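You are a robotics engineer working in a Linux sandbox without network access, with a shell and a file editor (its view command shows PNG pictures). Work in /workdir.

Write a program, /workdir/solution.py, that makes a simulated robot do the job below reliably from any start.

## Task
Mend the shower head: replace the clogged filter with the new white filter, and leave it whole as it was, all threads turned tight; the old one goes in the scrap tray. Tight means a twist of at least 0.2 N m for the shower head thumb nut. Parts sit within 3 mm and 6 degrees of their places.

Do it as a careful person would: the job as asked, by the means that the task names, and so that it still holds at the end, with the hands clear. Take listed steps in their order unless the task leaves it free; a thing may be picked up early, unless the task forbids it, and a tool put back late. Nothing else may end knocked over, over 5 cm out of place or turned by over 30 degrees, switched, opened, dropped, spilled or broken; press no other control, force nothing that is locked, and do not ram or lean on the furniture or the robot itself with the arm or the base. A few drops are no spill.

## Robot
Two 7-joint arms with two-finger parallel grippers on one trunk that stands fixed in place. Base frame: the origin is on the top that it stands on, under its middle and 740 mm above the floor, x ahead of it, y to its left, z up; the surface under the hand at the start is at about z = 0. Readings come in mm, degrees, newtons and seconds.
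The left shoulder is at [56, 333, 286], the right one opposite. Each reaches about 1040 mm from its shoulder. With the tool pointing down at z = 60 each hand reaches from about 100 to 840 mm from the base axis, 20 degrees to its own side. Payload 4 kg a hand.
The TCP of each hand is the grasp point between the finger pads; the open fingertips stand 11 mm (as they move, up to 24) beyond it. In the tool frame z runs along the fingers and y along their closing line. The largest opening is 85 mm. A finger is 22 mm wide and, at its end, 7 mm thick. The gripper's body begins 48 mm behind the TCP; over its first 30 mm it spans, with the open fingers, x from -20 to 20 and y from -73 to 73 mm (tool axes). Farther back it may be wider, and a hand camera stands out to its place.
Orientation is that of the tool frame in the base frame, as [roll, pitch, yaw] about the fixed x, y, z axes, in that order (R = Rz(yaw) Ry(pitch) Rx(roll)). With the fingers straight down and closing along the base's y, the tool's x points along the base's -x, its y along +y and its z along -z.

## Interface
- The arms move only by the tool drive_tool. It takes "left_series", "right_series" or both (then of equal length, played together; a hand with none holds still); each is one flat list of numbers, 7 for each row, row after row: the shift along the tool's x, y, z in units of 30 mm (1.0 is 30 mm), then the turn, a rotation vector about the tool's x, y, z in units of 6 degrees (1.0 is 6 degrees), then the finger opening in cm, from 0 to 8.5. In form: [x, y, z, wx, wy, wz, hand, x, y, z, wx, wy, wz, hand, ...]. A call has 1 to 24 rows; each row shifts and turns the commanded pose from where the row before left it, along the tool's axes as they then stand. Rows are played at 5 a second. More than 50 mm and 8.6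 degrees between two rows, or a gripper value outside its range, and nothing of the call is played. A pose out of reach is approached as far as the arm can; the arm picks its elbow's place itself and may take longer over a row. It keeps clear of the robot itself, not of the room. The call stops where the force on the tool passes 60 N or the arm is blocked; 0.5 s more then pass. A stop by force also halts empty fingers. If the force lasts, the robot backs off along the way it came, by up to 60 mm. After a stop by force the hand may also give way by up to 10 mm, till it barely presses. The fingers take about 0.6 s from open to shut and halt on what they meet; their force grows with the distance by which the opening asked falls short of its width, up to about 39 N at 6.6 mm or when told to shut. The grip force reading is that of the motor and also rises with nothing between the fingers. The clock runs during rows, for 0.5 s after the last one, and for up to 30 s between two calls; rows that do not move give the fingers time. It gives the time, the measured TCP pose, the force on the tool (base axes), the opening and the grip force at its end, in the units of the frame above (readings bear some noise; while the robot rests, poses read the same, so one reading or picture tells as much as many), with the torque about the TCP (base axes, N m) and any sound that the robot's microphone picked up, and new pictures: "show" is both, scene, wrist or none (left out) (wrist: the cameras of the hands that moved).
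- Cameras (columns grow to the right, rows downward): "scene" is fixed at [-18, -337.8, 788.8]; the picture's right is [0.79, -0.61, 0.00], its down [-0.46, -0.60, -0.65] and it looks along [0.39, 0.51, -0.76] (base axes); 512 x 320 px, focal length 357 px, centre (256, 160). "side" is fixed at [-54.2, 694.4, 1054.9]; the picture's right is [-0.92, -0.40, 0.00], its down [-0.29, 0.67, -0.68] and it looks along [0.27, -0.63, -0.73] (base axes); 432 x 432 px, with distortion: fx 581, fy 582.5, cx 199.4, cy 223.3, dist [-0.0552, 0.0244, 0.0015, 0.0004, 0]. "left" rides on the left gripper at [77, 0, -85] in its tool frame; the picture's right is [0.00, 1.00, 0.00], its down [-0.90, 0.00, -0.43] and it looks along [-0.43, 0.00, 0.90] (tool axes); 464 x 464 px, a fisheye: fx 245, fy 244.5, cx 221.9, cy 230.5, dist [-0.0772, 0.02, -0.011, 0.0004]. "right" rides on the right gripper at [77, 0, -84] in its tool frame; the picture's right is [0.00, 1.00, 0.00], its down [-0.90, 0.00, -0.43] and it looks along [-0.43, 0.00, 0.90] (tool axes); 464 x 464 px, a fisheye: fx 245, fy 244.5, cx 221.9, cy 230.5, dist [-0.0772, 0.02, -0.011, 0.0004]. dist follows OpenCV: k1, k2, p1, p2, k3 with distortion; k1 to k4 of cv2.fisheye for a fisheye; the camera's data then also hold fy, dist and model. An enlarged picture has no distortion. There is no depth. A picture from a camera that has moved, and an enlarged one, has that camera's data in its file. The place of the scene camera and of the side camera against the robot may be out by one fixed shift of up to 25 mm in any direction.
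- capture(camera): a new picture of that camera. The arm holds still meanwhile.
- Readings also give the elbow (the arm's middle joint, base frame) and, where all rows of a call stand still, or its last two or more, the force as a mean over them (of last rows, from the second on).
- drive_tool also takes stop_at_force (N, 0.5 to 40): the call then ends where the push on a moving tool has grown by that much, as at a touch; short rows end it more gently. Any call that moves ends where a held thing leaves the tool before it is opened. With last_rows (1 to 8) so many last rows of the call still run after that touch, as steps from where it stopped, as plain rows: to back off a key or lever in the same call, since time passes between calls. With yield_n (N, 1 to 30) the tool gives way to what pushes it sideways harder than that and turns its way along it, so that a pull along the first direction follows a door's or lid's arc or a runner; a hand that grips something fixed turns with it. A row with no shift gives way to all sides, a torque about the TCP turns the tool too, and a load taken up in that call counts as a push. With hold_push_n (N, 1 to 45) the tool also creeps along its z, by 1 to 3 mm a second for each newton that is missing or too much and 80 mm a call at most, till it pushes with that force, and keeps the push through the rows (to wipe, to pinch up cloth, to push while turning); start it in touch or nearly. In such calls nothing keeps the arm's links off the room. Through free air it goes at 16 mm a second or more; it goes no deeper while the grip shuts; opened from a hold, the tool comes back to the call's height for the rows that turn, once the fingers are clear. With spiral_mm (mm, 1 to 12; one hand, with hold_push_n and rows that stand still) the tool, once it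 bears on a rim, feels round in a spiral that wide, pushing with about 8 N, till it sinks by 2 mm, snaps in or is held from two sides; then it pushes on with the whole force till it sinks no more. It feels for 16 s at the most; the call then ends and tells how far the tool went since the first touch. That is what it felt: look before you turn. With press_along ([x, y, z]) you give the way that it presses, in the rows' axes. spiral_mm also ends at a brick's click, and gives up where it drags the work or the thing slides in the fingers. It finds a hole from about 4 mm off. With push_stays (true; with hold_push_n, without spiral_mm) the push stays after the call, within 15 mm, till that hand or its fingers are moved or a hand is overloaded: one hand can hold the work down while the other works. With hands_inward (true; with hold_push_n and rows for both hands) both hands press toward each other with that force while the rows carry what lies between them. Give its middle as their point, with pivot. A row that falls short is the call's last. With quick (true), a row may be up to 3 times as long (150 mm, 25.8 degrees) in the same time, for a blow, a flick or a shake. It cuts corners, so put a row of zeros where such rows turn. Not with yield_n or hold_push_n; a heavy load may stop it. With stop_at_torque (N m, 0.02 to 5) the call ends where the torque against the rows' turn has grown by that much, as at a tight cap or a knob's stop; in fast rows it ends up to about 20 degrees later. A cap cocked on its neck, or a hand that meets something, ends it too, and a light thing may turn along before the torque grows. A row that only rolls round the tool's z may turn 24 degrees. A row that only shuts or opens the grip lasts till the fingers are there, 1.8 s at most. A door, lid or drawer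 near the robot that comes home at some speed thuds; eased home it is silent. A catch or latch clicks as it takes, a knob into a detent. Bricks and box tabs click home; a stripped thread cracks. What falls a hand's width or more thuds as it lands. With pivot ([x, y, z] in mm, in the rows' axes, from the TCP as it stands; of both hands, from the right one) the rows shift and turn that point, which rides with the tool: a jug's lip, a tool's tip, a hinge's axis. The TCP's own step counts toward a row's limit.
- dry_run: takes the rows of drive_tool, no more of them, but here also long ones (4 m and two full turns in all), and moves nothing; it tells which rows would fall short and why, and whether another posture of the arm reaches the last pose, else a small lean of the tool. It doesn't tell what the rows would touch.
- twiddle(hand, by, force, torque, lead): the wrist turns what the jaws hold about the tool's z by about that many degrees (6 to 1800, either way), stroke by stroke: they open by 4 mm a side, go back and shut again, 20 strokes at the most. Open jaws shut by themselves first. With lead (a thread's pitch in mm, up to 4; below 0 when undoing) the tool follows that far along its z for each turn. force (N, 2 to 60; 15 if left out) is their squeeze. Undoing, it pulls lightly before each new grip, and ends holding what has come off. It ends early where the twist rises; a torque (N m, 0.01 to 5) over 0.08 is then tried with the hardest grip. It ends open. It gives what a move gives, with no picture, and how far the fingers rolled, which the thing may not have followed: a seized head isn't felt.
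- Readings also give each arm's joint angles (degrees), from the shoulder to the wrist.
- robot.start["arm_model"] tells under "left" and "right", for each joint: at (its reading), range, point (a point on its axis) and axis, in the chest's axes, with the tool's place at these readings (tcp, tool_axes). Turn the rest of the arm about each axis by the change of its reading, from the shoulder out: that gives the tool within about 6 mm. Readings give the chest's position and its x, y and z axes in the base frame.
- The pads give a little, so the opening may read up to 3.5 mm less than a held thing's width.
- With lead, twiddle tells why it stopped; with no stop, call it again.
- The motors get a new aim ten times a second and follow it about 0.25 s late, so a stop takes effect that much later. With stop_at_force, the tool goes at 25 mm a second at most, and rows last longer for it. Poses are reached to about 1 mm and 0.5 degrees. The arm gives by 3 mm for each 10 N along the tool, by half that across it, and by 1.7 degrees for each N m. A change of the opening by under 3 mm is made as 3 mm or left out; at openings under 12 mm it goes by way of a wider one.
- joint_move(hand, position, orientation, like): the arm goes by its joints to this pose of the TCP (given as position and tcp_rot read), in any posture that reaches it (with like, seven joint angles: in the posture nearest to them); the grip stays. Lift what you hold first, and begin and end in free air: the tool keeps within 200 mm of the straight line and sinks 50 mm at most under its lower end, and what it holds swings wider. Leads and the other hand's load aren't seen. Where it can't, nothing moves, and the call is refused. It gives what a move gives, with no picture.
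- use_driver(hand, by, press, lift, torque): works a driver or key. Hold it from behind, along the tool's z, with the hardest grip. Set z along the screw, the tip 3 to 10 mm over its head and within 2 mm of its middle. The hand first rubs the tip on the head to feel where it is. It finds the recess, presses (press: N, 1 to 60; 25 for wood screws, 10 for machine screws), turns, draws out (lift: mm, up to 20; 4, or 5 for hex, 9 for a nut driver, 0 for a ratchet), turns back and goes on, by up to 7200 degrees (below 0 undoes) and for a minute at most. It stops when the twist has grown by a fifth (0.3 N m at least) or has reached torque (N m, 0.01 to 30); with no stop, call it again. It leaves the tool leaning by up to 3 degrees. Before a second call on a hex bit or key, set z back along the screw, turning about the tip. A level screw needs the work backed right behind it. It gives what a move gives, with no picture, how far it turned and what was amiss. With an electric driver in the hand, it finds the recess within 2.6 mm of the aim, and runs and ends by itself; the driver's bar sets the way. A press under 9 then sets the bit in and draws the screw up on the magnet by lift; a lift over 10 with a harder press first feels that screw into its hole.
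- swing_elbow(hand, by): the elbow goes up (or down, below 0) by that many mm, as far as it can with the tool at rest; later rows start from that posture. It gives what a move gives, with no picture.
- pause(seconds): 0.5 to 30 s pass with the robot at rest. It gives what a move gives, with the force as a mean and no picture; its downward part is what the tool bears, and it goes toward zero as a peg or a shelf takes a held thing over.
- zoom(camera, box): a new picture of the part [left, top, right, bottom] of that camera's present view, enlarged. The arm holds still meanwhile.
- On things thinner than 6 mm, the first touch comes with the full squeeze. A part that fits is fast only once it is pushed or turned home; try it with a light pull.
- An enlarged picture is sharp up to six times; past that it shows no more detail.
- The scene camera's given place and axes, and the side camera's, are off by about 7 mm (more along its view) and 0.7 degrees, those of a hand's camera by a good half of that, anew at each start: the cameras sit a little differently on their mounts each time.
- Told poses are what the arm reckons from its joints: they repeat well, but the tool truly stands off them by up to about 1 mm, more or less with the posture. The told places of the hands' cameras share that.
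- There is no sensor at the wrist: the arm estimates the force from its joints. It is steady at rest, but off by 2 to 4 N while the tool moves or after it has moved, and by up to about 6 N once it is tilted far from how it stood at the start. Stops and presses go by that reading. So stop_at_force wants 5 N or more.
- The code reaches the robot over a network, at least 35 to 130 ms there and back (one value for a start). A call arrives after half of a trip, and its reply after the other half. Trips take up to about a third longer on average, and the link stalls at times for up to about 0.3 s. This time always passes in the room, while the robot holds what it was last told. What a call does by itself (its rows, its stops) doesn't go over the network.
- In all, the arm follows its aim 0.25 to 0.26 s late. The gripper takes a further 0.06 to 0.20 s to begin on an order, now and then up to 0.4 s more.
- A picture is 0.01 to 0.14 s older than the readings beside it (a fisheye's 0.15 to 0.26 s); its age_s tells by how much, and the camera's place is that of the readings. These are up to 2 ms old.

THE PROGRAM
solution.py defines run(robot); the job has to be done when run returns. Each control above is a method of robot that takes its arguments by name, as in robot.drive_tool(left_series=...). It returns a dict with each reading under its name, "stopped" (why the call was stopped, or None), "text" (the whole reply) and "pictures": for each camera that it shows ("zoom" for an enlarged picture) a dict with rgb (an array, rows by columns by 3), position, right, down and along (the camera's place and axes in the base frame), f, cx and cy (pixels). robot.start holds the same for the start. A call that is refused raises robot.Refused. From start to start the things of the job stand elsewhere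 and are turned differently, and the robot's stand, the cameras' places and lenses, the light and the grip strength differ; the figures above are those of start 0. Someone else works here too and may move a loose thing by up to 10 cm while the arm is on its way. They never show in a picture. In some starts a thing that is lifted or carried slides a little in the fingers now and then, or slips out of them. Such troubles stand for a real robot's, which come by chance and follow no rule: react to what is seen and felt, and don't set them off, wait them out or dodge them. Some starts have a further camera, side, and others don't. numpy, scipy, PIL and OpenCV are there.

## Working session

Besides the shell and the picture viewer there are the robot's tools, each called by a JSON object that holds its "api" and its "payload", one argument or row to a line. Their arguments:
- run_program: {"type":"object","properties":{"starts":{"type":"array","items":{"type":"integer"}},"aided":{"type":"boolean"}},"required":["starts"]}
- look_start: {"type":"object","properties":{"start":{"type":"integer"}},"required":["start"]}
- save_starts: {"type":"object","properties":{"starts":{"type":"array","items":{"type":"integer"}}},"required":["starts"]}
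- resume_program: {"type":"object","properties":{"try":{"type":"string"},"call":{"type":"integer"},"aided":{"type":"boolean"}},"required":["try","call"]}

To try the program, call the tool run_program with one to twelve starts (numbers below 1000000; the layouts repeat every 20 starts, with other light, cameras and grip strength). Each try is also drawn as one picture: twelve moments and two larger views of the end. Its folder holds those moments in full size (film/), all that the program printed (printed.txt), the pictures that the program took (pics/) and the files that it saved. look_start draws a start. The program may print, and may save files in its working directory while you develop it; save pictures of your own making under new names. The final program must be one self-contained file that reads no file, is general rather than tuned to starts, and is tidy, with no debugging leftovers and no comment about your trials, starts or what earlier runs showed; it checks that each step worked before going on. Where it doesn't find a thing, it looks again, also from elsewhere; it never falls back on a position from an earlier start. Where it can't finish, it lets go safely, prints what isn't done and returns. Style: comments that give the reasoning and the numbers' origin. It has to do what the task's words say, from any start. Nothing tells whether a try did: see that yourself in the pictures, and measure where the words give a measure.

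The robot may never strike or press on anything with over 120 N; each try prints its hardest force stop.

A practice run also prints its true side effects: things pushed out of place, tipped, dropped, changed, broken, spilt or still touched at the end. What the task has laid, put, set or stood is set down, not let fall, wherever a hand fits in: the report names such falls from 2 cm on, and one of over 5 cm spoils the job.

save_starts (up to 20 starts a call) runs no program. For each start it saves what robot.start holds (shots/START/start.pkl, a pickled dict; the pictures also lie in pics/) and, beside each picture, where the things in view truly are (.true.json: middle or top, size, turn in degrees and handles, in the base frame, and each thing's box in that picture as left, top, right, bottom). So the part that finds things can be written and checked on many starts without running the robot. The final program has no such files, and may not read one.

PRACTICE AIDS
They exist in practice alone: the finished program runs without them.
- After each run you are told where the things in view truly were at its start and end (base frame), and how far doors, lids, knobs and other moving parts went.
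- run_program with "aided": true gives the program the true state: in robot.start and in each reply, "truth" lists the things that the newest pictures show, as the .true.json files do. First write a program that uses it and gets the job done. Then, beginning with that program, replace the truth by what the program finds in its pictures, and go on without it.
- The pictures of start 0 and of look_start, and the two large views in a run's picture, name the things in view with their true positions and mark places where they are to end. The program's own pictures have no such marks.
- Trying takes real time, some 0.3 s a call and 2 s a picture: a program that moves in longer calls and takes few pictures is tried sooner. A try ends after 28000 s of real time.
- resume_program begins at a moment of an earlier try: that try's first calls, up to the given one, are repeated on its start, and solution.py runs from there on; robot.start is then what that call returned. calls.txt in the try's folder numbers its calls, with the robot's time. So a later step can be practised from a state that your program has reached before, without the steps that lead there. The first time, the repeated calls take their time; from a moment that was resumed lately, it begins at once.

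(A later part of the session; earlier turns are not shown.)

```bash
cd /workdir && ls && cat mk.sh && cat a_vision.py
```

```text
a_vision.py
b_hand.py
c1.py
c_job.py
clean.py
d_dev.py
e_drop.py
e_tip.py
lg.py
lib0.py
lib1.py
lm.py
mk.sh
mkres.py
mock.py
mont.py
old
p0.py
p1.py
p10.py
p11.py
p12.py
p13.py
p14.py
p15.py
p16.py
p17.py
p18.py
p2.py
p3.py
p4.py
p5.py
p6.py
p7.py
p8.py
p9.py
pics
runs
shots
solution.py
start0
t1.py
t2.py
t3.py
t4.py
t5.py
t6.py
t7.py
t8.py
v0.py
v1.py
v2.py
#!/bin/bash
cd /workdir
cat a_vision.py b_hand.py c_job.py > clean.py
if [ "$1" = clean ]; then cp clean.py solution.py; else cat clean.py d_dev.py > solution.py; fi
python3 -m pyflakes clean.py 2>/dev/null; python3 -c "import solution"; wc -l solution.py; awk 'length>100{print FILENAME": "FNR}' clean.py
"""Mend the shower head: swap its clogged filter for the new white one.

The head stands in a holder with its stud upright. On the stud sit, from below,
the filter, the flow limiter, the swirl wheel, the spray face and the thumb nut.
The left hand takes them off, lays the old filter in the scrap tray, builds the
stack up again on the new filter and tightens the nut. Every place comes from
the hand cameras; the constants are only the sizes and colours of the things.

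Units: mm, degrees, N and N m, in the base frame.
"""
import contextlib
import itertools
from collections import namedtuple
from functools import partial

import cv2
import numpy as np
from scipy.optimize import least_squares
from scipy.spatial.transform import Rotation

# ------------------------------------------------------------------ the things
# Sizes and heights are measured on the parts with the calibrated hand camera.
MAT_SIZE, MAT_TOP = np.array([330.0, 780.0]), 9.0
TRAY_SIZE, TRAY_FLOOR, TRAY_RIM = np.array([85.0, 100.0]), 13.0, 31.0
HOLDER_WIDTH, HOLDER_TOP = 70.0, 26.0
PLATE_TOP, STUD_TOP = 61.0, 112.0   # the plate is the body's upper face
THREAD_START = 108.5   # the nut's foot when it rests loose on the stud's lead-in
PITCH = 1.25           # M8, right-handed
JET_RADIUS, JETS = 23.4, 24   # the outer ring of holes in the spray face

# A rim is an edge that the camera can see on a round part: its radius, its level
# from the top face, which stretch of it shows, how many points stand for it, and
# whether it is lighter (1) or darker (-1) outside; 0 is any change of colour.
Rim = namedtuple("Rim", "radius level shows points sign", defaults=("all", 64, 0))
# seat is the height of the part's foot in the whole head. mouth is how far under
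# the top face its bore begins. tint is (log R/G, log B/G) less that of the mat,
# which cancels the colour cast of light and camera. under is the rims that it shows
# upside down, unless both of its ends are alike.
Part = namedtuple("Part", "name width height seat mouth tint rims under", defaults=[None])

BORE = Rim(4.5, -0.75, points=24)
DISC = Rim(20, 0), Rim(20, -12, "near"), BORE
GROOVES = tuple(Rim(radius + 3.2 * k, 0, "all", 24, sign)   # every second one's two edges
                for k in range(4) for radius, sign in ((8, -1), (8.85, 1)))
OLD = Part("clogged filter", 40, 12, 61, 12, (0.37, -0.30), DISC + GROOVES, DISC)
NEW = Part("white filter", 40, 12, 61, 12, (0.15, -0.05), DISC + GROOVES, DISC)
LIMITER = Part("flow limiter", 30, 11, 73, 11, (-0.33, -0.40),
               (Rim(15, 0), Rim(15, -11, "near"), BORE))
WHEEL = Part("swirl wheel", 40, 11, 84, 11, (-0.14, 0.38),
             (Rim(16.5, 0), Rim(16.45, -11.3, "near"), BORE))
FACE = Part("spray face", 56, 40, 61, 4, (0.12, 0.02),
            (Rim(28, 0, points=96), Rim(28, -3.5, "near"), Rim(28, -40.3, "near"), BORE),
            (Rim(27.7, 0, points=96), Rim(24, 0), Rim(28, -36.5, "near"), Rim(28, -40, "near")))
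NUT = Part("thumb nut", 27, 14, 101, 14, (0.35, -0.75),
           (Rim(13.26, 0), Rim(13.26, -10.1, "near"), Rim(4.3, -0.6, points=12)),
           (Rim(13.26, -4), Rim(13.26, -14, "near"), Rim(4.3, -0.6, points=12), Rim(8, 0)))
TIP_RIMS = (Rim(2.95, 0, points=16), Rim(3.9, -1.25, "far", 32)) + tuple(
    Rim(3.9, level, "flanks") for level in range(-2, -10, -1))
PLATE_RIMS = (Rim(28, 0, points=96),)
MATT = (OLD, NEW, LIMITER, WHEEL)
SHINY = (FACE, NUT)   # they mirror what is near, so their tint is only a hint


def seated_top(part):
    return part.seat + part.height


# ---------------------------------------------------------------------- vision
def rotation(vector):
    return Rotation.from_rotvec(vector, degrees=True).as_matrix()


def circle(radius, angles, z=0.0):
    return np.stack([radius * np.cos(angles), radius * np.sin(angles), z + 0 * angles], -1)


def plane(centre, half, step):
    """A level grid of points round centre, indexed [x, y]."""
    x, y = (np.arange(-(h // step), h // step + 1) * step for h in np.broadcast_to(half, 2))
    x, y = np.meshgrid(x, y, indexing="ij")
    return np.stack([x, y, 0 * x], -1) + centre


def lookup(image, pixels):
    pixels = pixels.astype(np.float32)
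    return cv2.remap(image, pixels[..., 0], pixels[..., 1], cv2.INTER_LINEAR,
                     borderMode=cv2.BORDER_REPLICATE)


def blur(image, sigma):
    return cv2.GaussianBlur(image, (0, 0), sigma)


class Camera:
    """A camera as it was told, moved by mount: a shift and a turn in its own axes."""

    def __init__(self, told, mount):
        self.told = told
        axes = np.stack([told["right"], told["down"], told["along"]], 1)
        self.eye = told["position"] + axes @ mount[:3]
        self.axes = axes @ rotation(mount[3:])

    def project(self, points):
        told, d = self.told, (np.asarray(points, float) - self.eye) @ self.axes
        if told.get("model") == "fisheye":
            off = np.hypot(d[..., 0], d[..., 1]) + 1e-9
            angle = np.arctan2(off, d[..., 2])
            gain = angle * np.polyval([*told["dist"][::-1], 1], angle ** 2) / off
        else:
            gain = 1 / d[..., 2]
        return np.stack([told["cx"] + told["f"] * d[..., 0] * gain,
                         told["cy"] + told.get("fy", told["f"]) * d[..., 1] * gain], -1)

    def scale(self, point):
        """Pixels per mm at that point."""
        return self.told["f"] / np.linalg.norm(point - self.eye)

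    def at_height(self, point, z):
        """The point at height z that the camera sees in the same direction."""
        return self.eye + (point - self.eye) * (z - self.eye[2]) / (point[2] - self.eye[2])


class View(Camera):
    """A picture as log brightness and two log colour ratios, which shade hardly changes."""

    def __init__(self, picture, mount):
        super().__init__(picture, mount)
        r, g, b = np.moveaxis(np.log(picture["rgb"].astype(np.float32) + 8), -1, 0)
        self.image = np.stack([(r + g + b) / 3, r - g, b - g], -1)

    def sample(self, points):
        return lookup(self.image, self.project(points))

    def covers(self, points):
        """Which points lie in the frame and in the lens's image circle (62 degrees)."""
        pixels, d = self.project(points), points - self.eye
        inside = (pixels > 2) & (pixels < np.array(self.image.shape[1::-1]) - 3)
        return inside.all(-1) & (d @ self.axes[:, 2] > 0.47 * np.linalg.norm(d, axis=-1))


def find_mat(views):
    """The mat's middle, from where its less red colour begins and ends, or None."""
    step, (half_x, half_y) = 5, (MAT_SIZE / 10).astype(int)
    points = plane([400, 100, MAT_TOP], (400, 800), step)   # all that the arms can reach
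    score = 0
    for view in views:
        colour = view.sample(points)
        cool = blur(colour[..., 2] / 2 - colour[..., 1], 1)
        seen = cv2.erode(view.covers(points).astype(np.uint8), np.ones((7, 7), np.uint8))
        gx, gy = (np.clip(g, -0.05, 0.05) * seen for g in np.gradient(cool))
        gx, gy = cv2.blur(gx, (2 * half_y, 1)), cv2.blur(gy, (1, 2 * half_x))
        score = score + (np.roll(gx, half_x, 0) - np.roll(gx, -half_x, 0)
                         + np.roll(gy, half_y, 1) - np.roll(gy, -half_y, 1))
    # A border seen in full adds 0.05, so this asks for about two of them.
    return points.reshape(-1, 3)[score.argmax()] if score.max() > 0.09 else None


def find_tray(view, near, reach, mat_tint):
    """The red tray's middle and the bearing of its short side, or None."""
    points = plane([near[0], near[1], TRAY_RIM], reach, 2)
    tint = view.sample(points)[..., 1:] - mat_tint
    red = (tint[..., 0] > 0.62) & (tint[..., 1] > -0.25) & view.covers(points)
    red = cv2.morphologyEx(red.astype(np.uint8), cv2.MORPH_CLOSE, np.ones((3, 3), np.uint8))
    outlines = cv2.findContours(red, cv2.RETR_EXTERNAL, cv2.CHAIN_APPROX_SIMPLE)[0]
    for outline in sorted(outlines, key=cv2.contourArea, reverse=True)[:2]:
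        corners = points[outline[:, 0, 1], outline[:, 0, 0], :2].astype(np.float32)
        middle, size, bearing = cv2.minAreaRect(corners)
        if np.all(abs(np.sort(size) - TRAY_SIZE) < 14):   # seen aslant, a wall adds to it
            return np.array(middle), bearing + (90 if size[0] > size[1] else 0)
    return None


def likely_places(view, part, middle, reach, mat_tint):
    """The six blobs at middle's height whose size and colour fit the part best."""
    step = 2
    points = plane(middle, reach, step)
    colour = view.sample(points)
    distance = np.linalg.norm(plane([0, 0, 0], part.width / 2 + 12, step), axis=-1)
    bands = (5, part.rims[0].radius - 2), (part.width / 2 + 5, part.width / 2 + 12)
    masks = [((distance > low) & (distance < high)).astype(np.float32) for low, high in bands]
    top, around = (cv2.filter2D(colour, -1, mask / mask.sum()) for mask in masks)
    miss = np.linalg.norm(top[..., 1:] - mat_tint - part.tint, axis=-1)
    spread = 0.5 if part in SHINY else 0.3
    score = np.linalg.norm(top - around, axis=-1) * np.exp(-(miss / spread) ** 2)
    score *= view.covers(points) * (top[..., 0] > around[..., 0] - 0.7)   # not a black finger
    peaks = (score == cv2.dilate(score, np.ones((15, 15), np.uint8))) & (score > 0.05)
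    return points[peaks][np.argsort(-score[peaks])[:6]]


Jets = namedtuple("Jets", "view centre pixels angles phase")


def find_jets(view, near):
    """The ring of dark holes in the spray face, or None."""
    step = 0.2
    points = plane(near, 45, step)
    shade = blur(view.sample(points)[..., 0], 3)
    i, j = np.add(np.nonzero((shade == cv2.erode(shade, np.ones((11, 11))))[12:-12, 12:-12]), 12)
    # A hole is 2.3 mm wide, so 2.2 mm from its middle it is lighter all round.
    di, dj = np.round(circle(11, np.arange(12) * np.pi / 6).T[:2]).astype(int)
    depth = np.sort(shade[i[:, None] + di, j[:, None] + dj], 1)[:, 1] - shade[i, j]
    deepest = [k for k in np.argsort(-depth)[:50] if depth[k] > 0.1]
    if len(deepest) < 9:
        return None
    i, j = i[deepest], j[deepest]
    holes = points[i, j]
    for axis, (a, b) in enumerate(((shade[i - 1, j], shade[i + 1, j]),
                                   (shade[i, j - 1], shade[i, j + 1]))):
        holes[:, axis] += step * (a - b) / (2 * (a + b - 2 * shade[i, j]) + 1e-9)
    # Of the circles through any three holes, take the one with the most evenly spaced holes.
    z = holes[:, 0] + 1j * holes[:, 1]
    a, b, c = z[np.array(list(itertools.combinations(range(len(z)), 3))).T]
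    w = (c - a) / (b - a)
    centres = a + (b - a) * (w - abs(w) ** 2) / (2j * w.imag + 1e-12)
    radii, spokes = abs(centres - a)[:, None], z - centres[:, None]
    on = (abs(abs(spokes) - radii) < 0.5) & (abs(radii / JET_RADIUS - 1) < 0.12)
    even = (on * np.exp(1j * JETS * np.angle(spokes))).sum(1)
    best = abs(even).argmax()
    if abs(even[best]) < 9:
        return None
    middle = np.array([centres[best].real, centres[best].imag, near[2]])
    return Jets(view, middle, view.project(holes[on[best]]), np.angle(spokes[best, on[best]]),
                np.angle(even[best]) / JETS)


def jet_misses(jets, camera, centre, phase, turn):
    """How far, in mm, the holes are seen from a true ring at centre that is turned by turn."""
    spacing = 2 * np.pi / JETS
    angles = np.round((jets.angles - phase) / spacing) * spacing + phase + turn
    pixels = camera.project(circle(JET_RADIUS, angles) + centre)
    return (pixels - jets.pixels).ravel() / camera.scale(jets.centre)


def jets_level(jets):
    """The height of the spray face, from how large its ring of holes looks."""
    return least_squares(lambda x: jet_misses(jets, jets.view, x[:3], jets.phase, x[3]),
                         np.r_[jets.centre, 0], loss="soft_l1", f_scale=0.3).x[2]


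def calibrate(sightings):
    """The camera's true mount and the head's place, so that all sightings of the jets agree.

    Returns them with the remaining error in mm.
    """
    first = sightings[0]

    def errors(x):
        out = [x[:3] / 20, x[3:6] / 2]   # lean slightly toward the mount as told
        centre = np.r_[x[6:8], seated_top(FACE)]
        out += [jet_misses(jets, Camera(jets.view.told, x[:6]), centre, first.phase, x[8])
                for jets in sightings]
        return np.concatenate(out)

    found = least_squares(errors, np.r_[np.zeros(6), first.centre[:2], 0],
                          loss="soft_l1", f_scale=0.3)
    return found.x[:6], found.x[6:8], found.fun.std()


def trace(camera, rims, pose):
    """The rims' visible points on the part, their pixels, outward normals and signs."""
    to_eye = (camera.eye - pose[:3]) @ rotation([pose[3], pose[4], 0])
    bearing, rows = np.arctan2(to_eye[1], to_eye[0]), []
    if to_eye[2] < 0:   # from behind the top face, only the near side of the outer rims shows
        rims = [rim._replace(shows=rim.shows.replace("all", "near"))
                for rim in rims if rim.radius >= rims[0].radius]
    for k, rim in enumerate(rims):
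        around = (np.arange(rim.points) + 0.38 * k) * 2 * np.pi / rim.points
        flank = np.arccos(min(1.0, rim.radius / np.hypot(*to_eye[:2])))   # the outline's edge
        off = abs((around + np.pi) % (2 * np.pi) - np.pi)
        around = {"all": around, "near": around[off < flank - 0.1], "far": around[off > flank],
                  "flanks": np.array([-flank, flank])}[rim.shows] + bearing
        outward = circle(1, around)
        along = np.cross([0, 0, 1], outward) if rim.shows != "flanks" else 0 * outward + [0, 0, 1]
        rows.append(np.c_[circle(rim.radius, around, rim.level), outward, along,
                          np.full(len(around), rim.sign)])
    points, outward, along, signs = np.split(np.concatenate(rows), [3, 6, 9], axis=1)
    pixels = camera.project(posed(points, pose))
    normals = (camera.project(posed(points + 0.1 * along, pose)) - pixels)[:, ::-1] * [-1, 1]
    outside = camera.project(posed(points + 0.1 * outward, pose)) - pixels
    normals *= (np.sign((outside * normals).sum(1)) / np.linalg.norm(normals, axis=1))[:, None]
    return points, pixels, normals, signs[:, 0]


def posed(points, pose):
    """pose is the top face's middle and the part's tilt about x and y."""
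    return points @ rotation([pose[3], pose[4], 0]).T + pose[:3]


def contrast(image, pixels, across, signs):
    step = lookup(image, pixels + across) - lookup(image, pixels - across)
    weights = np.float32([1.2, 1.6, 1.6])   # colour counts more, as shadows have little of it
    return np.where(signs == 0, np.linalg.norm(step * weights, axis=-1),
                    np.maximum(1.7 * signs * step[..., 0], 0))


def search_rims(view, rims, guesses, reach):
    """The pose where the rims lie on the most contrast, within a level shift of a guess.

    A guess is a pose, or only the place of an upright part.
    """
    image, best, best_score = blur(view.image, 1.5), None, -1
    # Within a tile of 10 mm the outline only shifts, so it is traced once a tile.
    for guess, tile in itertools.product(np.atleast_2d(guesses), plane(0, reach, 10).reshape(-1, 3)):
        top, tilt = guess[:3] + tile, np.r_[guess, 0, 0][3:5]
        _, pixels, normals, signs = trace(view, rims, np.r_[top, tilt])
        places = plane(top, min(reach, 5), 2 / view.scale(top)).reshape(-1, 3)
        shifts = view.project(places) - view.project(top)
        # The logarithm lets many faint edges outweigh a few strong ones.
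        scores = np.log1p(contrast(image, pixels + shifts[:, None], 2 * normals, signs) / 0.06)
        scores = scores.mean(1)
        if scores.max() > best_score:
            best, best_score = np.r_[places[scores.argmax()], tilt], scores.max()
    return best


Fit = namedtuple("Fit", "pose support lead")


def fit_rims(view, rims, start, firm=0.1):
    """Refine a pose by pulling the rims onto the nearest edges.

    firm ties height and tilt to where they began. support is the share of the rims'
    points that found their edge, and lead by how many they outnumber the rest.
    """
    image = blur(view.image, 1.0)
    pose, ties = start, np.array([0.1, 0.1, firm, 1.5 * firm, 1.5 * firm])
    for window in (5, 4, 3, 3):   # pixels to either side
        points, pixels, normals, signs = trace(view, rims, pose)
        offsets = np.arange(-window, window + 0.1, 0.25)
        profile = contrast(image, pixels + offsets[:, None, None] * normals, 1.2 * normals, signs)
        peak, strength = offsets[profile.argmax(0)], profile.max(0)
        found = (abs(peak) < window) & (strength > 0.05)   # the grain stays under 0.05
        edges, weights = pixels + peak[:, None] * normals, found * np.minimum(strength / 0.15, 1)

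        def misses(x):
            return ((view.project(posed(points, x)) - edges) * normals).sum(1)

        pose = least_squares(lambda x: np.r_[weights * misses(x), ties * (x - start)],
                             pose, loss="cauchy", f_scale=0.8).x
    found &= abs(misses(pose)) < max(1.2, 0.25 * view.scale(pose[:3]))
    return Fit(pose, found.mean(), found.sum() - (~found).sum())


def match(view, rims, guesses, reach, firm=0.1):
    return fit_rims(view, rims, search_rims(view, rims, guesses, reach), firm)


def with_flanks(rims):
    """These rims and the straight outline between them, which is most of a lying part's."""
    outer = [rim.level for rim in rims if rim.radius >= rims[0].radius]
    return rims + tuple(Rim(rims[0].radius, level, "flanks")
                        for level in np.arange(min(outer) + 1, max(outer) - 1, 1.5))


def resting_poses(part, foot):
    """The ways in which a part can rest with its middle over foot: flat, leaning or lying."""
    poses = []
    for tilt in range(0, 91, 15):
        sin, cos = np.sin(np.radians(tilt)), np.cos(np.radians(tilt))
        centre = foot + [0, 0, (part.width * sin + part.height * cos) / 2]
        for turn in circle(tilt, np.linspace(0, 2 * np.pi, int(35 * sin) + 1, endpoint=False)):
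            poses.append(np.r_[centre + rotation(turn)[:, 2] * part.height / 2, turn[:2]])
    return poses


def has_colour(view, part, pose, mat_tint):
    """Whether the top face at that pose is nearer to this part's colour than to another's."""
    if part in SHINY:
        return True
    angles = np.linspace(0, 2 * np.pi, 40, endpoint=False)
    rings = [circle(r, angles) for r in np.linspace(6.5, min(part.rims[0].radius, 17) - 1.5, 5)]
    tint = np.median(view.sample(posed(np.stack(rings), pose)), (0, 1))[1:] - mat_tint
    return part is min(MATT, key=lambda other: np.linalg.norm(tint - other.tint))
```

```bash
cd /workdir && cat b_hand.py
```

```text
# ---------------------------------------------------------------------- motion
class Mishap(Exception):
    """A step went wrong; another attempt may mend it."""


def tool_axes(yaw, pitch=0.0):
    """At 0 the fingers point down, with the camera on the far side; pitch raises that side."""
    return rotation([0, 0, yaw]) @ rotation([0, -pitch, 0]) @ np.diag([1.0, -1.0, -1.0])


def in_range(yaw):
    """The same yaw within the left wrist's range, which is about -220 to 130."""
    return (yaw + 225) % 360 - 225


def fingertips(opening):
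    """How far the tips stand beyond the TCP: 11 mm when open, 24 when shut, on an arc."""
    return np.sqrt(57.5 ** 2 - (opening / 2 - 5.5) ** 2) - 33


def clearance(obstacles, tcp, axes, width):
    """The least gap between the obstacles' points and the hand, opened round that width."""
    jaw = width / 2 + 9
    boxes = np.array([[[-11, 0, 0], [11, jaw + 12, fingertips(width)]],   # the fingers
                      [[-20, 0, -48], [20, jaw + 28, 0]],                 # their links
                      [[-20, 0, -78], [20, 73, -48]],                     # the body
                      [[-45, 0, -320], [45, 50, -78]],                    # the wrist
                      [[0, 0, -120], [105, 30, -60]]])                    # the camera
    points = (obstacles - tcp) @ axes
    points[:, 1] = abs(points[:, 1])
    return np.linalg.norm(points - np.clip(points, boxes[:, :1], boxes[:, 1:]), axis=-1).min()


class Hand:
    """One arm. It keeps the commanded pose (aim), since each row is a step from there."""

    def __init__(self, robot, side):
        self.robot, self.side, self.opening = robot, side, 85.0
        self.read(robot.start, anew=True)
        self.first = robot.start["pictures"][side], self.at, self.axes

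    def read(self, reply, anew=False):
        self.angles = reply[self.side + "_tcp_rot"]
        self.at = np.array(reply[self.side + "_position"], float)
        self.axes = Rotation.from_euler("xyz", self.angles, degrees=True).as_matrix()
        self.width = reply[self.side + "_width"]
        self.twist = reply[self.side + "_moment"][2]
        if anew:
            self.aim_here()

    def aim_here(self):
        """After a stop or a move of the robot's own, the rows go on from where the hand is."""
        self.aim, self.aim_axes = self.at, self.axes
        self.yaw, self.pitch = in_range(self.angles[2]), -10 * round(self.angles[1] / 10)

    def camera(self, mount):
        """The hand's camera where it is now."""
        picture, at, axes = self.first
        turn = self.axes @ axes.T
        told = {name: turn @ picture[name] for name in ("right", "down", "along")}
        told["position"] = self.at + turn @ (picture["position"] - at)
        return Camera({**picture, **told}, mount)

    def rows(self, goal, axes, count):
        turn = Rotation.from_matrix(self.aim_axes.T @ axes).as_rotvec(degrees=True) / count
        rows = []
        for point in np.linspace(self.aim, goal, count + 1)[1:].round(1):   # as the robot rounds
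            shift = self.aim_axes.T @ (point - self.aim)
            rows.append([*shift / 30, *turn / 6, self.opening / 10])
            self.aim, self.aim_axes = point, self.aim_axes @ rotation(turn)
        return rows

    def line(self, goal, step=30, yaw=None, pitch=None):
        """Rows straight to goal, which also take out any stray lean of the tool."""
        self.yaw = self.yaw if yaw is None else yaw
        self.pitch = self.pitch if pitch is None else pitch
        axes = tool_axes(self.yaw, self.pitch)
        turn = np.degrees(Rotation.from_matrix(self.aim_axes.T @ axes).magnitude())
        return self.rows(goal, axes, int(max(np.linalg.norm(goal - self.aim) / step, turn / 7)) + 1)

    def roll(self, yaw, rise=0.0, step=24):
        """Rows about the tool's own axis, in strides short enough to know the way round."""
        count, rows = int(np.ceil(abs(yaw - self.yaw) / step - 1e-6)), []
        turn = rotation([0, 0, (self.yaw - yaw) / max(count, 1)])
        for goal in np.linspace(self.aim, self.aim + [0, 0, rise], count + 1)[1:]:
            rows += self.rows(goal, self.aim_axes @ turn, 1)
        self.yaw = yaw
        return rows

    def fingers(self, opening):
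        self.opening = min(opening, 85.0)
        return self.wait()

    def wait(self, count=1):
        return [[0, 0, 0, 0, 0, 0, self.opening / 10]] * count

    def play(self, rows, **guard):
        """Returns why the rows were cut short, or None."""
        for first in range(0, len(rows), 24):
            series = [float(number) for row in rows[first:first + 24] for number in row]
            reply = self.robot.drive_tool(**{self.side + "_series": series}, **guard)
            self.read(reply, anew=bool(reply["stopped"]))
            if reply["stopped"]:
                return reply["stopped"]
        return None

    def do(self, rows, **guard):
        """Play rows that nothing should stop; a last still row lets the picture catch up."""
        stopped = self.play(rows + self.wait(), **guard)
        if stopped:
            raise Mishap(stopped)

    def go(self, rows, **guard):
        """Play rows that end in free air, and check that the hand got there."""
        self.do(rows, **guard)
        if np.linalg.norm(self.at - self.aim) > 5:
            self.aim_here()
            raise Mishap("the hand did not get there")
        # Rounding lets the reckoned aim creep off the robot's own, while the measured pose
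        # scatters about it; halfway between them is the better guess.
        self.aim = (self.aim + self.at) / 2
        self.aim_axes = Rotation.from_matrix([self.aim_axes, self.axes]).mean().as_matrix()

    def move(self, goal, step=30):
        """Straight to goal; on the way down the hand is slow and stops at what it meets."""
        guard = {"stop_at_force": 20} if goal[2] < self.aim[2] - 3 else {}
        self.go(self.line(goal, step), **guard)

    def move_to_level(self, z, step=30):
        self.move(np.r_[self.aim[:2], z], step)

    def settle(self, goal):
        """Take out the millimetre by which the arm misses its aim."""
        for _ in range(3):
            if np.linalg.norm((goal - self.at)[:2]) < 0.35 and abs(goal[2] - self.at[2]) < 0.7:
                break
            self.move(self.aim + goal - self.at)

    def press(self, z, step=2.0, give=2.0):
        """Go down to z, or till the hand lags its aim by give.

        The arm yields 1 mm to about 3 N, so the lag feels a touch far better than the
        force estimate does, and the step bounds the force.
        """
        while self.at[2] > z + 0.4 and self.at[2] - self.aim[2] < give:
            self.do(self.line(self.aim - [0, 0, min(step, self.at[2] - z + 0.3)]))
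```

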